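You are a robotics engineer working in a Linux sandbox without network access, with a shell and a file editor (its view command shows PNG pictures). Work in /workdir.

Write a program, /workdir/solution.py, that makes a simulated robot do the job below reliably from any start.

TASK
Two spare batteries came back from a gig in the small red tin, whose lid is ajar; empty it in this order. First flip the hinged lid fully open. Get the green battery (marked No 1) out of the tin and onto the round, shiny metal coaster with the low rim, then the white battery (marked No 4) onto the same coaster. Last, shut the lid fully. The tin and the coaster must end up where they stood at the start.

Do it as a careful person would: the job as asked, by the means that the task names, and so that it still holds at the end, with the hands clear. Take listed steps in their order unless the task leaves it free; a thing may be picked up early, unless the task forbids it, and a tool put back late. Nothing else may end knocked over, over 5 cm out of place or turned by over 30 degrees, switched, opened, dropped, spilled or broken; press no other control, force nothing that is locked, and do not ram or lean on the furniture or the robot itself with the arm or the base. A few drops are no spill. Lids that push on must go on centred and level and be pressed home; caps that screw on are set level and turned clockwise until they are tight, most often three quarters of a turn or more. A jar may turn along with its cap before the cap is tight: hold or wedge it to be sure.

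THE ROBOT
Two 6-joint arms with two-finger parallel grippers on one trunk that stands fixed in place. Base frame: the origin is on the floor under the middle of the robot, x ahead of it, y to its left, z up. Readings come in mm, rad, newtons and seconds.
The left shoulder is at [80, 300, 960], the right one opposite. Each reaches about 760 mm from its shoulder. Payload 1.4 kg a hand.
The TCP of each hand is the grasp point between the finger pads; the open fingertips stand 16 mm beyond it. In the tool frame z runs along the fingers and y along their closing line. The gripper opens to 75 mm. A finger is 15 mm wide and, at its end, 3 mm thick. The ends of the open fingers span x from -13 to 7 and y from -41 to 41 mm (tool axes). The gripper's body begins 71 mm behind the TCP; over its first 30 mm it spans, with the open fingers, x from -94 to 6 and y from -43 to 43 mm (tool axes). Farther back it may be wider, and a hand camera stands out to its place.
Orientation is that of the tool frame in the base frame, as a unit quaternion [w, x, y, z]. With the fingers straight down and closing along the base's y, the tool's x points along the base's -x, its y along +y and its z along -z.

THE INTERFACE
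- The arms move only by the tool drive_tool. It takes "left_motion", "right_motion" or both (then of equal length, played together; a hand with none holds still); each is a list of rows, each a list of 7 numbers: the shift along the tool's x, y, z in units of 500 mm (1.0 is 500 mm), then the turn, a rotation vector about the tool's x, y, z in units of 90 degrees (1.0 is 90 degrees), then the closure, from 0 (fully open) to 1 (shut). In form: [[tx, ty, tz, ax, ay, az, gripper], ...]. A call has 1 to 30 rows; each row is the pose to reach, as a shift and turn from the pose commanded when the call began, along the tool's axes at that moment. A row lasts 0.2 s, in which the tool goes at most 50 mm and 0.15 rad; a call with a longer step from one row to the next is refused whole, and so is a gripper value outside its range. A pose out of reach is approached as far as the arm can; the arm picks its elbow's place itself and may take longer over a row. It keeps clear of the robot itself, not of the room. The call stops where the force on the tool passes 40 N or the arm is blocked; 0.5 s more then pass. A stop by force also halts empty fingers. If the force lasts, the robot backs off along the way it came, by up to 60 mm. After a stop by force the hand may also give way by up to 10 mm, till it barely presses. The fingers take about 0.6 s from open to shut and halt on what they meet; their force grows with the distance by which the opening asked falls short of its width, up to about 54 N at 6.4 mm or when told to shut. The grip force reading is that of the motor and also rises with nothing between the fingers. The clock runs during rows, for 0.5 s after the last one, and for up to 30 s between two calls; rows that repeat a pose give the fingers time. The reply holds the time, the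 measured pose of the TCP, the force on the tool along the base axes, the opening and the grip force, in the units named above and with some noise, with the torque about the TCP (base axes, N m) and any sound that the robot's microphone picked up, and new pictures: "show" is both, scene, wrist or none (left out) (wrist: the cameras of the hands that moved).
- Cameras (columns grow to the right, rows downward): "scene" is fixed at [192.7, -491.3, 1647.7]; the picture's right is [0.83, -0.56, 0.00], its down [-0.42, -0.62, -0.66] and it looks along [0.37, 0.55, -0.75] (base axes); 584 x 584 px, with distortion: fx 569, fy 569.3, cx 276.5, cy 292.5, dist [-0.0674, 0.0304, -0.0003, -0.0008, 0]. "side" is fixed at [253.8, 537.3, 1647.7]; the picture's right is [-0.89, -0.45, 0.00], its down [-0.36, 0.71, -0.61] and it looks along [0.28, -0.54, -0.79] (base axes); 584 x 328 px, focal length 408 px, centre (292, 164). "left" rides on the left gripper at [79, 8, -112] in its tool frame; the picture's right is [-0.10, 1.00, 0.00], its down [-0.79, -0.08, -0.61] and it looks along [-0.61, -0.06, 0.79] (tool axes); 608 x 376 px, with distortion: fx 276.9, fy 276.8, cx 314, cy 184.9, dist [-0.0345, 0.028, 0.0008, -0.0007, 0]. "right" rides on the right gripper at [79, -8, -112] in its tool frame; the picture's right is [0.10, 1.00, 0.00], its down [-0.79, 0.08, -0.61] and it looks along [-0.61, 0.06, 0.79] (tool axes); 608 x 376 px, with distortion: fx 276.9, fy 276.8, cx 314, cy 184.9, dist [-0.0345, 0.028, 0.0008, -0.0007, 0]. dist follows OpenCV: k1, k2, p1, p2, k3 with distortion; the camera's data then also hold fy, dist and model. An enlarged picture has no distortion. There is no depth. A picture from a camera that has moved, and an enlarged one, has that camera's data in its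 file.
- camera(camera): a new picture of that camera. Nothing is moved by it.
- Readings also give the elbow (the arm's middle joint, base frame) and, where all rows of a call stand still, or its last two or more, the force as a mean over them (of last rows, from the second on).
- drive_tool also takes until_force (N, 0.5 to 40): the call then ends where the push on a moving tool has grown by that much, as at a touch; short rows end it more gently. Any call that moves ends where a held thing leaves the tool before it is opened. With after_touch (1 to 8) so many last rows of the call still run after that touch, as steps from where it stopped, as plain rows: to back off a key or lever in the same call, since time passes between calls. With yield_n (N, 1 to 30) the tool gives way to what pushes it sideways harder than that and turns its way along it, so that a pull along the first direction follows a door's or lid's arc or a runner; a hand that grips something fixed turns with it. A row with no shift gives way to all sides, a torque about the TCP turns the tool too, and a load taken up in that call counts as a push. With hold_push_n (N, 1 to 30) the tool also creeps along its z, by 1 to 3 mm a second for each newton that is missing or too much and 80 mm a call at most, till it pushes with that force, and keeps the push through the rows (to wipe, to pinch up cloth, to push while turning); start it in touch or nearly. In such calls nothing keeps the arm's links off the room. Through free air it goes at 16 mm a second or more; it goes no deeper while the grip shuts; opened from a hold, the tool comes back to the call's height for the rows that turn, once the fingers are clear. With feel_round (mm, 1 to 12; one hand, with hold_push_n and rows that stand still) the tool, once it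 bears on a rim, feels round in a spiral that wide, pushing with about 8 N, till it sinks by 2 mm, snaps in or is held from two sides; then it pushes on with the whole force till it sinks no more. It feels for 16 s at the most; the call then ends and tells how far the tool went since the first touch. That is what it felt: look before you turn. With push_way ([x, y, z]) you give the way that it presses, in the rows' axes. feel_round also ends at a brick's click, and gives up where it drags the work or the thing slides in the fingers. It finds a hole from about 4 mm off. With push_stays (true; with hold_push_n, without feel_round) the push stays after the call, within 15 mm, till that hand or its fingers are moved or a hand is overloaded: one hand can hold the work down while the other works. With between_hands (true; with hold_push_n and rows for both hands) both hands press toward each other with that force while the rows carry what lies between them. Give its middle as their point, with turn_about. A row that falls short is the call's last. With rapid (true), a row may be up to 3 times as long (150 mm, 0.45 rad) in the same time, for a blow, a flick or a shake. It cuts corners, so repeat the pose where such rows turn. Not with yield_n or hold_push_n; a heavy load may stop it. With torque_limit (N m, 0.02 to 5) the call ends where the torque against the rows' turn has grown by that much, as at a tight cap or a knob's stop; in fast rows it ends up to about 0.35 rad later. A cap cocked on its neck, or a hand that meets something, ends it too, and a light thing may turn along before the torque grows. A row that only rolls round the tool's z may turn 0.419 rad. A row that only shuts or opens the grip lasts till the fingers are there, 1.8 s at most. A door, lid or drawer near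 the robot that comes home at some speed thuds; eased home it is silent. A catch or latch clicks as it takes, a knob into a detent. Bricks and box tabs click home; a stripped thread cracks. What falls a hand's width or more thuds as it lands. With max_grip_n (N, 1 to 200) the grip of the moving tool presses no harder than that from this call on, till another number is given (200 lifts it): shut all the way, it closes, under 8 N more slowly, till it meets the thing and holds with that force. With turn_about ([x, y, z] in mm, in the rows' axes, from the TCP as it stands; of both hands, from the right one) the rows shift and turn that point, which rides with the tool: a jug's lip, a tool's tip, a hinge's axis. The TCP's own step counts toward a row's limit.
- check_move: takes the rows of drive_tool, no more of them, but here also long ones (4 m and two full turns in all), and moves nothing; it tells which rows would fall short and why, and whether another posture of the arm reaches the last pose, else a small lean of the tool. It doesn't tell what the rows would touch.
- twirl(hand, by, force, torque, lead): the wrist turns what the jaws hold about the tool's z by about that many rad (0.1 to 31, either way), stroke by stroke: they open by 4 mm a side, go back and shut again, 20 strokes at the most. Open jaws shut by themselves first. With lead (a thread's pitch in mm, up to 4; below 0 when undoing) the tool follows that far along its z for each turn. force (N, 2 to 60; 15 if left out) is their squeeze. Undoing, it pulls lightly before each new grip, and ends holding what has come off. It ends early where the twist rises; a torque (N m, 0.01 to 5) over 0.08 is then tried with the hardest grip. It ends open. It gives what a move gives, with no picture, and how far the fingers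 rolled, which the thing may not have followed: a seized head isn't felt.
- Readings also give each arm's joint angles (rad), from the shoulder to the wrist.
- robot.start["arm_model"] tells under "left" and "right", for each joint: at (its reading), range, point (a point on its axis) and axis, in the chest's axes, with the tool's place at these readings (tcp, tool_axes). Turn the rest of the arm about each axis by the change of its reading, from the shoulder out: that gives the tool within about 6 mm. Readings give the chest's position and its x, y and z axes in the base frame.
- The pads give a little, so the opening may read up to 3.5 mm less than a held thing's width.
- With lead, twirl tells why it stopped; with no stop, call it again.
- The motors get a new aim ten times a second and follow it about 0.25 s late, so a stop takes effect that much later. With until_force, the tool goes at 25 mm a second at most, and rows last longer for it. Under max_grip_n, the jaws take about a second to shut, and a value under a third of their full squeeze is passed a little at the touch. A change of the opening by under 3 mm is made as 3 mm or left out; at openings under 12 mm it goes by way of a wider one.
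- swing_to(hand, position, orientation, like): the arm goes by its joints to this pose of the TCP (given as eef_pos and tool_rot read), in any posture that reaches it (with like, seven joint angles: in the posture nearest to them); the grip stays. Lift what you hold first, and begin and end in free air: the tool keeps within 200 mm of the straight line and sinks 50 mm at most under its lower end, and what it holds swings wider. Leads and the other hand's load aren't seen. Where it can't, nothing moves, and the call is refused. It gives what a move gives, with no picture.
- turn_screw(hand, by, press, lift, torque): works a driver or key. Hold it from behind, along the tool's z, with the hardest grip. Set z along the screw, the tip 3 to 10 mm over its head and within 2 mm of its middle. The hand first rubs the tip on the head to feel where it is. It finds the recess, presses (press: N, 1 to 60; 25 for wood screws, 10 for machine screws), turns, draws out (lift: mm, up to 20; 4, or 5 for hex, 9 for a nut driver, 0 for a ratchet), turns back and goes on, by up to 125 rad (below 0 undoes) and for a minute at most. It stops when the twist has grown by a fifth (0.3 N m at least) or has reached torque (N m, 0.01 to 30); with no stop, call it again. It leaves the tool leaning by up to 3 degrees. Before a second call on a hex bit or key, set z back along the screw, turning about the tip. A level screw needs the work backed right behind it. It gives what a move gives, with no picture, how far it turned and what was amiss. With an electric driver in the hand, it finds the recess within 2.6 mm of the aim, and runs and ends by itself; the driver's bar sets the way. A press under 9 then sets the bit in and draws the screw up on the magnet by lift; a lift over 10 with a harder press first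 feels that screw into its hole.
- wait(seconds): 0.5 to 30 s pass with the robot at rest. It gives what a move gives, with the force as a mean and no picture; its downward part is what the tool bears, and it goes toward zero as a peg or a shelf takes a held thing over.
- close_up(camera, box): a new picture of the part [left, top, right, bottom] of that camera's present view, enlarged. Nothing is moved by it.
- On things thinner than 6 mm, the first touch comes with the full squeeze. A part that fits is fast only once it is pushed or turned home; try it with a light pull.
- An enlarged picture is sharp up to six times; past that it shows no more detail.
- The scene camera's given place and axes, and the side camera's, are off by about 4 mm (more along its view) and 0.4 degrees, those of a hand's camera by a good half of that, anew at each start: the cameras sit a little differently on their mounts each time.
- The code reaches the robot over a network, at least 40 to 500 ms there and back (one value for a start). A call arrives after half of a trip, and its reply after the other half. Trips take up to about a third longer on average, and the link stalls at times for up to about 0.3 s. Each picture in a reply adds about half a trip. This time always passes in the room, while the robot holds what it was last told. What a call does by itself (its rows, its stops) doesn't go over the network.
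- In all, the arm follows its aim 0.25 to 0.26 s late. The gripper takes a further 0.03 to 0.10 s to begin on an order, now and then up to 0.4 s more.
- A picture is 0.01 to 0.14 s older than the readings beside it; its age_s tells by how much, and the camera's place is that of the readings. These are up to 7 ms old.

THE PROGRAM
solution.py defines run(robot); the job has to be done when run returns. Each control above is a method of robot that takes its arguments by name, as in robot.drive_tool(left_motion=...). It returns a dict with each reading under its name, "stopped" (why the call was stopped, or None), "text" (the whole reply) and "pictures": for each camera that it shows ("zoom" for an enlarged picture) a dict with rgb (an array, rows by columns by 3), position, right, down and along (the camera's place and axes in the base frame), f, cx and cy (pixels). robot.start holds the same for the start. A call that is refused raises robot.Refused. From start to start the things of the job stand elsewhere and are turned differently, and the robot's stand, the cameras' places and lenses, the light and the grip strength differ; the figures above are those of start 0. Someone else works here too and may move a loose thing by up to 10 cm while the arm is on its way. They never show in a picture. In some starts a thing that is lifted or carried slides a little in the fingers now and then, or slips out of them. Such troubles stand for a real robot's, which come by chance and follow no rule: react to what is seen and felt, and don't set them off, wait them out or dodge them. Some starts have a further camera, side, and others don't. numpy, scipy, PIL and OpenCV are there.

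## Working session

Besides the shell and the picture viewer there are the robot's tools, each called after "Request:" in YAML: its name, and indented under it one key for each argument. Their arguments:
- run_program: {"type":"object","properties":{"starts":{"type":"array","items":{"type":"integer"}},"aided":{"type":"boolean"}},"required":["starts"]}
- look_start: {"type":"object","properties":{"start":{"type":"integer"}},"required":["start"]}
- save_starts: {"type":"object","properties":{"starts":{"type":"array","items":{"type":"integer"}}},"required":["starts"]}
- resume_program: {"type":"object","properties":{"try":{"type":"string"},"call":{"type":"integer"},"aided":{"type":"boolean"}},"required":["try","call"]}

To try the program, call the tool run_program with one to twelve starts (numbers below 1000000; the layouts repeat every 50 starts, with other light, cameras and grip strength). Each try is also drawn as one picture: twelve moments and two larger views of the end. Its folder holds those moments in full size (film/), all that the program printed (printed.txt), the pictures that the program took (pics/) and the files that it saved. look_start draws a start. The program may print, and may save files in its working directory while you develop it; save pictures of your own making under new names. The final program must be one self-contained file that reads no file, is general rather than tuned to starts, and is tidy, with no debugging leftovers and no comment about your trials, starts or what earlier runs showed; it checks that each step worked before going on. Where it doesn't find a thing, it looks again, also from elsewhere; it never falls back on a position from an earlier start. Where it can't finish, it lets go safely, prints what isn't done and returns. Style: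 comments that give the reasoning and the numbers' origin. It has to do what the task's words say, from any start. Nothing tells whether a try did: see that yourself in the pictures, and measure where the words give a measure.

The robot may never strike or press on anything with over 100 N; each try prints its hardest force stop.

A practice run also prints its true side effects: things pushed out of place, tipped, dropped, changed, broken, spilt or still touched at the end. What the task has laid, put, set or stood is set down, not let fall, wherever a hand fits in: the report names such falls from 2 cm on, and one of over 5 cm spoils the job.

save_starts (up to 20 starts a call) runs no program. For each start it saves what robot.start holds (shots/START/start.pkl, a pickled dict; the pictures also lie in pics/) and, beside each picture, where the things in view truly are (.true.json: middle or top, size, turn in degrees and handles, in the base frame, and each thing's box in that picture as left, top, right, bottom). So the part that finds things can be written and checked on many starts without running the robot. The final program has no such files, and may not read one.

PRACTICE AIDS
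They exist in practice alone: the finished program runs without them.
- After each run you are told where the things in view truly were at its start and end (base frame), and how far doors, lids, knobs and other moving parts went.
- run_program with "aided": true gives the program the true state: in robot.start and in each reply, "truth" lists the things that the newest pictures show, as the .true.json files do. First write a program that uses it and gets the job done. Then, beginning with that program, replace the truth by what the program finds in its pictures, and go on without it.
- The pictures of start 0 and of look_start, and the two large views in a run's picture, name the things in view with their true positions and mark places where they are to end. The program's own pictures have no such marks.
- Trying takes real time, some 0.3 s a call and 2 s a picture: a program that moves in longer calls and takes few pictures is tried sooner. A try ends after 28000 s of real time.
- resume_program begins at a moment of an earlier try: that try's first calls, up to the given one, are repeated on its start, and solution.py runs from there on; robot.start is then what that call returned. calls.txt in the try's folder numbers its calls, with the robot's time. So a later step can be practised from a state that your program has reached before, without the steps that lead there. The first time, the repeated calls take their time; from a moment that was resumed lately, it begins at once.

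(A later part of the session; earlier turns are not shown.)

```bash
cd /workdir/dev; cat p3.py; cat p4.py
```

```text
# ----------------------------------------------------------------------------- planning
# Planners return true poses. Costs are in rough units: 1 is a slight drawback, 10 a risk.

def joints_for(x, hand, T):
    """The joint readings at which the tool really is at T."""
    error = x[ERRORS[hand]]
    return joints(hand, inv(nudge(error[6:], arm_base(hand))) @ T) - error[:6]


def lifted(hand, q, height):
    """The tool raised by the shoulder alone: always in reach, and near the desk it is straight up."""
    out = norm((forward(hand, q)[..., :3, 3] - arm_base(hand))[..., :2]) - SHOULDER_OUT
    return q - np.asarray(height / out)[..., None] * np.eye(6)[1]


def bearing(hand, point):
    x, y = point[:2] - arm_base(hand)[:2]
    return np.arctan2(y, x)


def box_skin(box, step):
    """Points on a box's faces; a box thinner than a third of the step gets one layer."""
    axes = [np.linspace(a, b, int(np.ceil((b - a) / step)) + 1) if b - a > step / 3 else [(a + b) / 2]
            for a, b in box.T]
    points = np.stack(grid(*axes), 1)
    return points[np.any([np.isin(points[:, i], (axis[0], axis[-1])) for i, axis in enumerate(axes)], 0)]


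TIN_WALLS = np.array([p for p in box_skin(TIN_BOX, 5.0) if (np.abs(p[:2]) == TIN_BOX[1, :2]).any()])
LID_SKIN = np.vstack([box_skin(box, 5.0) for box in LID_BOXES])


def lid_balls(x, angle):
    return with_radius(carry(tin_frame(x) @ lid_frame(angle), LID_SKIN), 0.6)


def obstacles(x, batteries=(), with_lid=True):
    """The tin and the batteries as balls. The coaster counts as a raised part of the floor."""
    balls = [with_radius(carry(tin_frame(x), TIN_WALLS), 0.5)]
    return np.vstack(balls + [lid_balls(x, x[LID])] * with_lid + [battery.balls() for battery in batteries])


def headroom(x, T, balls, margin=0.0):
    """How high the lowest of some balls that ride on the tool is above what lies under it."""
    points = carry(T, balls[:, :3])
    return (points[..., 2] - balls[:, 3] - floor_under(x, points, margin)).min(-1)


def gap(hand, width, T, balls, held=None):
    """Least distance from the hand, and the battery that it holds, to the balls."""
    points = ((balls[:, :3] - T[..., None, :3, 3]) @ T[..., :3, :3]).astype(np.float32)
    distance = hand_distance(hand, width, points)
    if held:
        distance = np.minimum(distance, held.distance(points))
    return (distance - balls[:, 3]).min(-1)


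def clearance(x, hand, width, T, balls, held=None):
    outline = np.vstack([finger_outline(width), bulk_outline(hand)] + ([held.balls()] if held else []))
    return np.minimum(gap(hand, width, T, balls, held), headroom(x, T, outline))


def squeeze(room, scale):
    """The cost of having only this much room: 10 at none, and not allowed below that."""
    return np.where(room >= 0, 10 * np.exp(-np.maximum(room, 0) / scale), np.inf)


def strain(x, hand, T):
    """The cost of nearing a joint's limit, which leaves no room to correct the pose."""
    q = joints_for(x, hand, T)
    return 0.5 * squeeze(np.minimum(q - JOINT_LOW, JOINT_HIGH - q).min(-1), 0.12)


def cheapest(cost, slow_cost, most=600):
    """The least total and its index. The slow part is only worked out where it can matter."""
    order = np.argsort(cost)[:most]
    best = np.inf, 0
    for k in range(0, len(order), 40):
        index = order[k:k + 40]
        if cost[index[0]] >= best[0]:
            break
        total = cost[index] + slow_cost(index)
        best = min(best, (total.min(), index[total.argmin()]))
    return best


def fill_in(hand, via, step):
    """Joint angles along straight lines through the via points, one for each row of a move."""
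    path = []
    for a, b in zip(via, via[1:]):
        T = forward(hand, np.linspace(a, b, 9))
        parts = inv(T[:-1]) @ T[1:]
        # 0.11 rad a row leaves room for corrections under the limit of 0.15.
        count = int(8 * max(norm(parts[:, :3, 3]).max() / step, norm(to_rotvec(parts[:, :3, :3])).max() / 0.11)) + 1
        path += list(np.linspace(a, b, count + 1)[1:])


def plan_route(x, hand, start, end, width, balls, held, room):
    """Via points for the lowest way that keeps `room` mm clear, or as much as its ends have."""
    best = -np.inf, None
    for rise, fall in sorted(itertools.product((0, 15, 35, 70, 120), repeat=2), key=sum):
        via = [start, lifted(hand, start, rise), lifted(hand, end, fall), end]
        T = true_pose(x, hand, np.vstack([start, fill_in(hand, via, 10.0)]))
        free = clearance(x, hand, width, T, balls, held)
        need = np.minimum(*(free[k] - 1 + 0.25 * norm(T[:, :3, 3] - T[k, :3, 3]) for k in (0, -1)))
        best = max(best, ((free - np.minimum(need, room)).min(), via), key=lambda way: way[0])
        if best[0] >= 0:
            break
    return best[1]


def plan_look(x, hand, q, target, balls, room, shunned):
    """A pose from which the hand's camera sees the target well, past the fingers and the lid.

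    The camera keeps away from the shunned places, from where looking has led nowhere before.
    """
    heading, lean, roll, distance = grid(deg(np.arange(-40, 41, 20)), deg(np.arange(0, 81, 10)),
                                         deg(np.arange(-100, 101, 25)), [190, 230, 280, 350, 420])
    R = attitude(bearing(hand, target) + heading, lean, roll)
    mount = camera_mount(hand)
    # 18 degrees above the picture's middle: the fingers fill its lower half.
    sight = R @ (mount[:3, :3] @ [0, -np.sin(deg(18)), np.cos(deg(18))])
    eye = target - distance[:, None] * sight
    T = pose(R, eye - R @ mount[:3, 3])
    hidden = hits_box(tin_frame(x) @ lid_frame(x[LID]), LID_BOXES[0] * 1.2, target, -sight) & (x[LID] > deg(60))
    cost = (strain(x, hand, T) + 8 * (1 + sight[:, 2]) + distance / 80 + 10 * hidden
            + 0.4 * np.abs(joints_for(x, hand, T) - q).sum(1)
            + sum(4 * np.exp(-(norm(eye - place) / 50)**2) for place in shunned)
            + 0.1 * np.maximum(T[:, 0, 3] - target[0], 0))       # things stand at the back of the desk
    total, k = cheapest(cost + squeeze(headroom(x, T, finger_outline(FULL_WIDTH)) - room, 5),
                        lambda i: squeeze(clearance(x, hand, FULL_WIDTH, T[i], balls) - room, 5))
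    return total, T[k]


def finger_skin():
    """Points on the last 40 mm of the shut fingers."""
    z, across, side = grid(np.arange(16, -25, -2.5), np.linspace(0, 1, 6), [-1, 1])
    flare, thick = np.interp(z, FINGER_Z, FINGER_FLARE), np.interp(z, FINGER_Z, FINGER_THICK)
    return np.stack([FINGER_EDGE + across * (flare - FINGER_EDGE), side * thick, z], 1)


def plan_stroke(x, hand, batteries, goal):
    """Poses that turn the lid to the goal angle with the shut fingers: four to come, the stroke, four to go.

    The hand keeps its attitude while its tip follows one spot of the lid round the hinge.
    It comes and goes along its own axis: being tapered, the fingers touch nothing that way.
    """
    way = np.sign(goal - x[LID])                   # opening pushes from inside, shutting from outside
    angles = np.linspace(x[LID], goal, 2 + int(abs(goal - x[LID]) / deg(13)))
    lids = tin_frame(x) @ lid_frame(angles)
    # The spots lie at least 12 mm inside the lid's edges, so that the tip can't slip off.
    heading, lean, roll, along, lever = grid(deg(np.arange(-45, 46, 15)), deg(np.arange(10, 81, 10)),
                                             deg(np.arange(-100, 101, 25)), [-34, -17, 0, 17, 34], [44, 52])
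    R = attitude(bearing(hand, x[TIN]) + heading, lean, roll)
    T = pose(R, carry(lids, np.stack([along, -lever, 0 * lever], 1)) - R @ FINGERTIP)
    keep = np.isfinite(strain(x, hand, T[[0, -1]]).max(0)) & (headroom(x, T[[0, -1]], bulk_outline(hand)).min(0) > 0)
    T, along, lever = T[:, keep], along[keep], lever[keep]

    # Back each pose off along the lid's normal till the fingers just touch the lid.
    depth = np.zeros(T.shape[:2])
    for k, lid in enumerate(lids):
        skin = carry(inv(lid) @ T[k], finger_skin())
        for low, high in LID_BOXES:
            over = ((skin[..., :2] > low[:2] - 1.2) & (skin[..., :2] < high[:2] + 1.2)).all(-1)
            face = low[2] if way > 0 else high[2]
            depth[k] = np.maximum(depth[k], (over * way * (skin[..., 2] - face)).max(-1))
    push = way * lids[:, None, :3, 2]
    T = shifted(T, -depth[..., None] * push)
    stand_off = 4.0
    near = shifted(T, -stand_off * push)
    back = [pose(np.eye(3), [0, 0, -k]) for k in (15, 30, 50)]
    coming, going = ([near[k]] + [near[k] @ shift for shift in back] for k in (0, -1))
    path = np.array([*coming[::-1], *T, *going])
    fixed = obstacles(x, batteries, with_lid=False)

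    def slow_cost(i):
        # Standing off should open a like gap; where it doesn't, the touch is a glancing one.
        loose = np.min([gap(hand, 0, near[k, i], lid_balls(x, angles[k])) for k in (0, len(angles) // 2, -1)], 0)
        outside = np.minimum(*(gap(hand, 0, path[k, i], lid_balls(x, angles[k])) for k in (0, -1)))
        free = gap(hand, 0, path[[1, 2, 3, 4, 5, -6, -5], :][:, i], fixed).min(0)
        return squeeze(loose - 1, 2) + squeeze(free - 1, 3) + squeeze(outside - 6, 5)

    cost = (strain(x, hand, path).max(0) + squeeze(headroom(x, path, bulk_outline(hand)).min(0), 6)
            + 0.15 * depth.max(0) + 0.15 * depth[-1] + np.abs(along) / 40 + 60 / lever)
    total, k = cheapest(cost, slow_cost)
    return total, path[:, k] if np.isfinite(total) else None


def plan_shove(x, hand, thing, batteries):
    """The cost and poses for sliding the coaster or the shut tin toward its first place with the shut fingers.

    The poses are: behind the thing, touching it, and at the end of the push. Pushed at one point
    the thing veers off in time, so a push is 40 mm at the most. It may go aslant, round the other thing.
    """
    rim = with_radius(coaster_centre(x) + np.vstack([circle(COASTER_RADIUS, z, 72) for z in (4, COASTER_TOP)]), 0.0)
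    own, other = (obstacles(x), rim) if thing == "tin" else (rim, obstacles(x))
    riding = np.vstack([own] + [cell.balls() for cell in batteries if place_of(x, cell.centre) == thing])
    other = np.vstack([other] + [cell.balls() for cell in batteries if place_of(x, cell.centre) != thing])
    centre, back = frame_of(x, thing)[:3, 3], way_back(x, thing)
    heading, lean, roll = grid(deg(np.arange(-60, 61, 15)), deg(np.arange(0, 65, 8)), deg(np.arange(-100, 101, 20)))
    R = attitude(bearing(hand, centre) + heading, lean, roll)
    tips = (R @ FINGERTIP) * [1, 1, 0] + (R[:, 2] @ finger_skin().T).min(1)[:, None] * UP      # they slide on the mat

    def plan(slant):
        line = turn(2, np.arctan2(back[1], back[0]) + slant)
        way, length = line[:, 0], norm(back) * np.cos(slant) / np.ceil(norm(back) / 40)
        along, across, _ = ((own[:, :3] - centre) @ line).T
        spot, flanks = own[(np.abs(across) < 4) & (along < 0)], own[np.abs(across) > 14]
        T = pose(R, centre - 85 * way - tips)
        for _ in range(10):                     # close in till the fingers touch the spot
            T = shifted(T, gap(hand, 0, T, spot)[:, None] * way)
        path = np.array([shifted(T, by * way) for by in (-8, 0, length)])

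        def slow_cost(i):
            coming = gap(hand, 0, descent(x, hand, path[0, i]), riding).min(0)
            free = gap(hand, 0, path[:, i], other).min(0)
            touch = np.minimum(gap(hand, 0, T[i], flanks), gap(hand, 0, T[i], riding) + 3)
            return squeeze(coming - 2, 2) + squeeze(free - 2, 4) + 0.3 * squeeze(touch, 1)

        passing = np.vstack([own[:, :2] + part * length * way[:2] for part in (0.5, 1)])
        room = cdist(passing, other[:, :2]).min() - other[:, 3].max()
        cost = (strain(x, hand, path).max(0) + squeeze(headroom(x, T, bulk_outline(hand)), 4)
                + 8 * slant**2 + squeeze(room - 3, 3))
        total, k = cheapest(cost, slow_cost)
        return total, path[:, k]

    return min(map(plan, deg([0, -25, 25, -50, 50])), key=lambda planned: planned[0])


PAD = np.array([0.0, 0.0, 10.0])        # the middle of the fingers' contact with a lying battery
RELEASE_WIDTH = 17.8                    # narrow, but the jaws may leave out a change of under 3 mm
BACKING_WIDTH = 27.0                    # the hand strays by up to 5 mm as it backs off along a battery
SLIGHT_OVERHANG = 2.0                   # an end that sticks out no more than this is left so
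HOVER = 30.0                            # clears the tin's wall by 12 mm
PLAIN_BATTERY = Battery(np.zeros(3), np.eye(3)[0])      # a battery in its own frame


class Grip:
    """A way to hold a lying battery: the fingers lean out along it, with their tips on the floor.

    The battery's middle sticks out by `offset` beyond the fingers, which adds to the reach.
    """

    def __init__(self, hand, lean, offset):
        R = attitude(0.0, lean)
        self.hand = hand
        # The tool's pose in the battery's frame, and the battery in the tool's.
        self.pose = pose(R, [-offset - R[0] @ PAD, 0, -CELL_RADIUS - R[2] @ [FINGER_EDGE, 0, FINGERTIP[2]]])
        self.battery = PLAIN_BATTERY.moved(inv(self.pose))
        # How far the fingers reach forward past the battery's near end.
        self.overlap = CELL_HALF + carry(self.pose, NOSE)[0, 0]
        # Moderate leans leave the camera most room and view; central grips hold best.
        self.cost = abs(lean - deg(30)) / deg(25) + (offset / 15)**2


GRIPS = [Grip(*entry) for entry in itertools.product(SIDE, deg([15, 25, 35, 43, 50]), (-15, -8, 0, 9, 15, 21))]


def descent(x, hand, T):
    """The poses that the tool passes on its way down to T."""
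    return true_pose(x, hand, np.array([lifted(hand, joints_for(x, hand, T), rise) for rise in (0, 8, 18, HOVER)]))


def plan_pick(x, grip, battery, others):
    """The cost, tool pose and opening for taking a battery with a given grip."""
    hand, pad = grip.hand, carry(grip.pose, PAD[None])[0, 0]
    # A hand that is askew or a little aside still works: closing brings the battery into line. The more
    # askew it is, the nearer to the middle it has to grip, or one finger would pass the battery's end.
    skews = deg([7, 14, 22, 32, 43, 55])
    skews = skews[abs(pad) + 33 * skews < CELL_HALF + 9.5]
    end, skew, aside, width = grid([-1, 1], np.r_[0, skews, -skews], [0, -1.5, 1.5, -3, 3], [20.0, 24, 32, 40, 48])
    axis = end[:, None] * battery.axis
    R = turn(2, np.arctan2(axis[:, 1], axis[:, 0]) + skew)
    T = pose(R, battery.centre + pad * (axis - R[:, :, 0]) + aside[:, None] * R[:, :, 1]) @ grip.pose
    fixed = obstacles(x)

    def slow_cost(i):
        coming = gap(hand, width[i, None], descent(x, hand, T[i]), fixed).min(0)
        # The fingers have to stay clear as they shut, too, or they might have the tin's wall between them.
        shutting = [gap(hand, between, T[i], fixed) for between in (CELL_RADIUS + width[i, None] / 2, 2 * CELL_RADIUS)]
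        cost = squeeze(np.min([coming, *shutting], 0), 3)
        # Swinging into line, the battery may shove the light tin aside by a few mm.
        cost += 0.5 * squeeze(gap(hand, 2 * CELL_RADIUS, T[i], fixed, grip.battery) + 6, 2)
        # What counts is that the tips get past the batteries' widest part. They roll aside, so 2 mm of overlap can do.
        for cell in (battery, *others):
            cost += 2 * squeeze(gap(hand, width[i, None], shifted(T[i], 5 * UP), cell.balls()) + 2, 1.5)
        return cost

    cost = (grip.cost + strain(x, hand, T) + squeeze(headroom(x, T, bulk_outline(hand)), 4)
            + 12 * np.abs(skew) + np.abs(aside) / 4 + (width - 20) / 100)
    total, k = cheapest(np.where(width * np.cos(skew) > 2 * CELL_RADIUS, cost, np.inf), slow_cost)
    return total, T[k], width[k]


def overhang(x, frames):
    """How far the near end of a battery with this frame sticks out over the coaster's edge."""
    return norm(frames[..., :2, 3] - CELL_HALF * frames[..., :2, 0] - x[COASTER]) - COASTER_RADIUS


def plan_release(x, grip, spots, spot_cost, others):
    """The cost and tool pose for laying a held battery on one of the spots (battery frames).

    Upright, the hand's camera meets the desk before the arm is at full stretch. Twisting the
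    hand about the battery adds up to 70 mm of reach, but then the lower fingertip props the
    battery up, and let go it rolls till the upper fingertip stops it. Beyond about 25 degrees
    that one is too high, unless the fingers stay outside the coaster's edge and can go lower.
    """
    twists = deg([0, 12, 20, 26, 31, 35, 40, 45, 50])
    k, twist, slope = grid(np.arange(len(spots)), np.r_[twists, -twists[1:]], deg([0, -3, -6]))
    hand, T = grip.hand, spots[k] @ pose(turn(1, slope) @ turn(0, twist), np.zeros(3)) @ grip.pose
    keep = np.isfinite(strain(x, hand, T))
    T, k, twist, slope = T[keep], k[keep], twist[keep], slope[keep]
    # The ends of the fingers; the coaster's edge may be 2.5 mm nearer to them than it seems.
    ends = finger_slices(RELEASE_WIDTH)[:, -1]
    tips = np.linspace(ends[:, :2], ends[:, 2:], 6, axis=1).reshape(2, -1, 3)
    resting = -headroom(x, T, grip.battery.balls())
    propped = np.maximum(-headroom(x, T, with_radius(tips.reshape(-1, 3), 0.0), 2.5) - resting, 0)
    roll_way = (propped * np.tan(twist))[:, None] * spots[k, :3, 1]
    T = shifted(T, (resting + propped)[:, None] * UP - roll_way)
    upper_tip = np.maximum(*(carry(T, tip)[..., 2].min(1) for tip in tips)) - floor_under(x, spots[k, :3, 3])
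    upper_tip += np.minimum(propped, 2.5)       # a finger that opens against the floor kicks the hand up
    widest = np.where(overhang(x, spots[k]) > SLIGHT_OVERHANG, BACKING_WIDTH, RELEASE_WIDTH)
    fixed = obstacles(x)

    def slow_cost(i):
        cost = squeeze(gap(hand, RELEASE_WIDTH, descent(x, hand, T[i]), fixed, grip.battery).min(0), 3)
        for other in others:
            cost += squeeze(gap(hand, widest[i, None], T[i], other.balls()), 2)
        return cost

    cost = (spot_cost[k] + strain(x, hand, T) + 0.5 * squeeze(headroom(x, T, bulk_outline(hand)), 4)
            + 6 * twist**2 + 0.7 * propped + squeeze(2 * CELL_RADIUS - 2 - upper_tip, 1.5) + 18 * np.abs(slope))
    total, best = cheapest(cost, slow_cost)
    return total, T[best] if np.isfinite(total) else None


def coaster_spots(x, grip, others):
    """Places on the coaster and their costs. The first battery takes the far side, to leave room."""
    others = [other for other in others if on_coaster(x, other.centre)]
    askew, along, across = grid(deg(np.arange(-48, 49, 8)), [0, -6, -12, -17, -26, -29, -32],
                                [0, -6, 6, -11, 11, -15, 15, -19, 19] if others else [-8, 8, -12, 12])
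    R = turn(2, bearing(grip.hand, x[COASTER]) + askew)
    middle = coaster_centre(x) + (COASTER_TOP + CELL_RADIUS) * UP
    spots = pose(R, middle + along[:, None] * R[:, :, 0] + across[:, None] * R[:, :, 1])
    # An end that sticks out over the edge takes a push, for which the fingers have to get behind it.
    cost = np.minimum(0.25 * squeeze(1 - overhang(x, spots), 4), grip.overlap**2 / 60)
    cost += squeeze(COASTER_RADIUS - 6 - np.hypot(along, across), 2.5)      # or the battery would tip
    if others:
        lane = np.outer(np.linspace(4 - CELL_HALF, CELL_HALF + 10, 15), [1, 0, 0])      # with room for that push
        apart = others[0].distance(carry(spots, lane)).min(1) - CELL_RADIUS
        cost += (across / 18)**2 + squeeze(apart - 3, 3)
    else:
        cost += (12 - np.abs(across)) / 3 + np.where(across * askew > 0, np.inf, 0)
    return spots[np.isfinite(cost)], cost[np.isfinite(cost)]


def relay_spots(x, taker, others):
    """Places on the bare mat near the tin and the coaster where a grip can take over, and their costs."""
    ahead, aside, yaw = grid(np.arange(-120, 41, 20), np.arange(-225, 226, 25), deg(np.arange(-45, 46, 15)))
    places = (x[TIN] + x[COASTER]) / 2 + np.stack([ahead, aside], 1)
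    lying = [other.centre[:2] for other in others if place_of(x, other.centre) == "mat"]
    things = np.array([x[TIN], x[COASTER], x[FIRST_COASTER], *lying])
    apart = norm(places - things[:, None])
    # 90 mm leaves 10 mm past the tin's corner. The mat is only known to be there, and free, close to the
    # things on it: the desk may end right in front of them.
    keep = (apart.min(0) > 90) & (apart[:3].min(0) < 140) & (places[:, 0] > (things[:3, 0] - [45, 15, 15]).min())
    spots = pose(turn(2, yaw), np.column_stack([places, np.full(len(yaw), x[DESK] + CELL_RADIUS)]))[keep]
    takeover = spots @ taker.pose
    cost = 2 * strain(x, taker.hand, takeover) + squeeze(gap(taker.hand, 32, takeover, obstacles(x)) - 5, 12)
    cost += apart[:2, keep].sum(0) / 150
    best = np.argsort(cost)[:80]
    return spots[best], cost[best]


def plan_carry(x, battery, others):
    """The grip to take a battery with, and the one to lay it on the coaster with.

    They differ where no one grip suits both ends; the battery then changes grips on the mat.
    Both are None where it can't be done.
    """
    picks = np.array([plan_pick(x, grip, battery, others)[0] for grip in GRIPS])
    releases = np.array([plan_release(x, grip, *coaster_spots(x, grip, others), others)[0] for grip in GRIPS])
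    direct, taker = (picks + releases).argmin(), (releases + [grip.cost for grip in GRIPS]).argmin()
    # A battery that already lies on the mat is only laid there again if nothing else will do.
    detour = 1000 if place_of(x, battery.centre) == "mat" else 6
    if picks[direct] + releases[direct] < picks.min() + releases[taker] + detour:
        return GRIPS[direct], GRIPS[direct]
    if not np.isfinite(picks.min() + releases[taker]):
        return None, None
    spots = relay_spots(x, GRIPS[taker], others)
    giver = min(np.argsort(picks)[:8], key=lambda k: picks[k] + plan_release(x, GRIPS[k], *spots, others)[0])
    return GRIPS[giver], GRIPS[taker]

# ------------------------------------------------------------------------------ one arm

# How far friction keeps each moving joint behind its command, as fitted to the readings.
PLAY = deg([0.17, 0.75, 0.4, 0.2, 0.4, 0.25])
# mm a row: in free air, with a battery, near things, and where a jolt would set a battery rolling.
FAST, CARRYING, SLOW, GENTLE = 30.0, 15.0, 5.0, 2.0
# N; a battery weighs 0.25 N and its can is steel. Told to hold with 1 N, the jaws keep about 6 N by their own friction.
LOOSE_GRIP, LIGHT_GRIP, FIRM_GRIP = 1, 10, 30


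class Arm:
    """Moves one arm through joint readings, keeping track of the pose it was told to take."""

    def __init__(self, robot, hand):
        self.robot, self.hand = robot, hand
        self.mount = camera_mount(hand)
        self.closure, self.held = 0.0, None
        self.raised = self.anchored = self.calibrated = False
        self.read(robot.start)
        self.command = self.reading
        # Parked over the place where it starts, which is known to be free, and 130 mm above the desk.
        place = self.reading[:3, 3]
        self.home = joints(hand, pose(attitude(bearing(hand, place), deg(25)), [place[0] + 30, place[1], 1060]))

    def read(self, reply):
        R = Rotation.from_quat(np.roll(reply[self.hand + "_tool_rot"], -1)).as_matrix()
        self.reading = pose(R, np.array(reply[self.hand + "_eef_pos"]))
        self.q, self.width = joints(self.hand, self.reading), reply[self.hand + "_width"]

    def play(self, commands, **options):
        """Run one row for each commanded pose. Returns why the arm stopped early, if it did."""
        for first in range(0, len(commands), 25):       # 25 rows stay under half a turn
            part = np.array(commands[first:first + 25])
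            steps = inv(self.command) @ part
            rows = np.column_stack([steps[:, :3, 3] / 500, to_rotvec(steps[:, :3, :3]) / (np.pi / 2),
                                    np.full(len(part), self.closure)])
            reply = self.robot.drive_tool(**{self.hand + "_motion": rows.tolist()}, **options)
            self.read(reply)
            if reply["stopped"]:
                # A stop resets the command, but as the hand then gives way, it is only known to about 10 mm.
                self.command, self.anchored = self.reading, False
                return reply["stopped"]
            self.command = part[-1]
        return None

    def anchor(self):
        """Rows only ever shift the last command; an absolute move makes it known exactly."""
        quaternion = np.roll(Rotation.from_matrix(self.command[:3, :3]).as_quat(), 1)
        self.read(self.robot.swing_to(hand=self.hand, position=self.command[:3, 3].tolist(),
                                      orientation=quaternion.tolist()))
        self.anchored = True

    def follow(self, via, step):
        """Go through the via points, leading each joint by as much as friction holds it back."""
        told = joints(self.hand, self.command)
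        lead = np.clip(told - self.q, -deg(1.5), deg(1.5))
        path, last = [told], self.q
        for q in fill_in(self.hand, [self.q, *via], step):
            # A joint at rest keeps the lead that was measured; one that moves takes up its play.
            lead = lead + np.minimum(np.abs(q - last) / PLAY, 1) * (np.sign(q - last) * PLAY - lead)
            # Asked for more than the joints can do, the arm would lose track of its command.
            path.append(np.clip(q + lead, JOINT_LOW - 0.04, JOINT_HIGH + 0.04))
            last = q
        path = [told, *fill_in(self.hand, path, 1.4 * step)]
        # Ease into the end, so that the arm has come to rest when it is read.
        ending = [path[-1] + rest * (path[-2] - path[-1]) for rest in (0.4, 0.1, 0, 0)]
        stopped = self.play(forward(self.hand, np.array(path[1:-1] + ending)))
        if stopped:
            raise Mishap(f"the {self.hand} arm {stopped}")

    def miss(self, q):
        """What is still lacking from the tool's place to that of the readings q."""
        return forward(self.hand, q)[:3, 3] - self.reading[:3, 3]

    def settle(self, q, height_tolerance):
        """Correct to 1.2 mm sideways. The shoulder sticks and slips, so height can't be had as exactly."""
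        for _ in range(3):
            if norm(self.miss(q) / [1.2, 1.2, height_tolerance]) > 1:
                self.follow([q], SLOW)

    def sink_to(self, q):
        """Come down on a pose. Aiming 4 mm deeper makes sure of the touch and presses with about 2 N."""
        self.follow([lifted(self.hand, q, -4.0)], SLOW)
        if self.miss(q)[2] < -8:        # on top of a battery or a wall it would stay 12 mm or more too high
            raise Mishap(f"the {self.hand} hand came down on something")

    def holds_battery(self):
        """The pads give by up to 3.5 mm."""
        return self.closure == 1 and 2 * CELL_RADIUS - 4 < self.width < 2 * CELL_RADIUS + 1.5

    def set_opening(self, width, **options):
        self.closure = 1 - width / FULL_WIDTH
        self.play([self.command] * 2, **options)

    def let_go(self):
        """Free a loosely held battery without a jolt. Out of a hard squeeze the jaws would kick the hand up."""
        self.play([self.reading])               # once it no longer presses, friction keeps the arm where it is
        self.set_opening(RELEASE_WIDTH)
        if self.width < RELEASE_WIDTH - 2:
            self.set_opening(RELEASE_WIDTH + 2, max_grip_n=LIGHT_GRIP)
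        self.robot.wait(seconds=1.0)            # for the battery to come to rest between the fingers

    def rise_to_home(self):
        """The hands may start below the desk's edge, so straight up comes first."""
        start = self.command
        heights = np.arange(0, 1000 - start[2, 3], 20.0)
        self.play([shifted(start, height * UP) for height in heights])
        self.raised = True
        self.follow([self.home], FAST)
        self.anchor()
```

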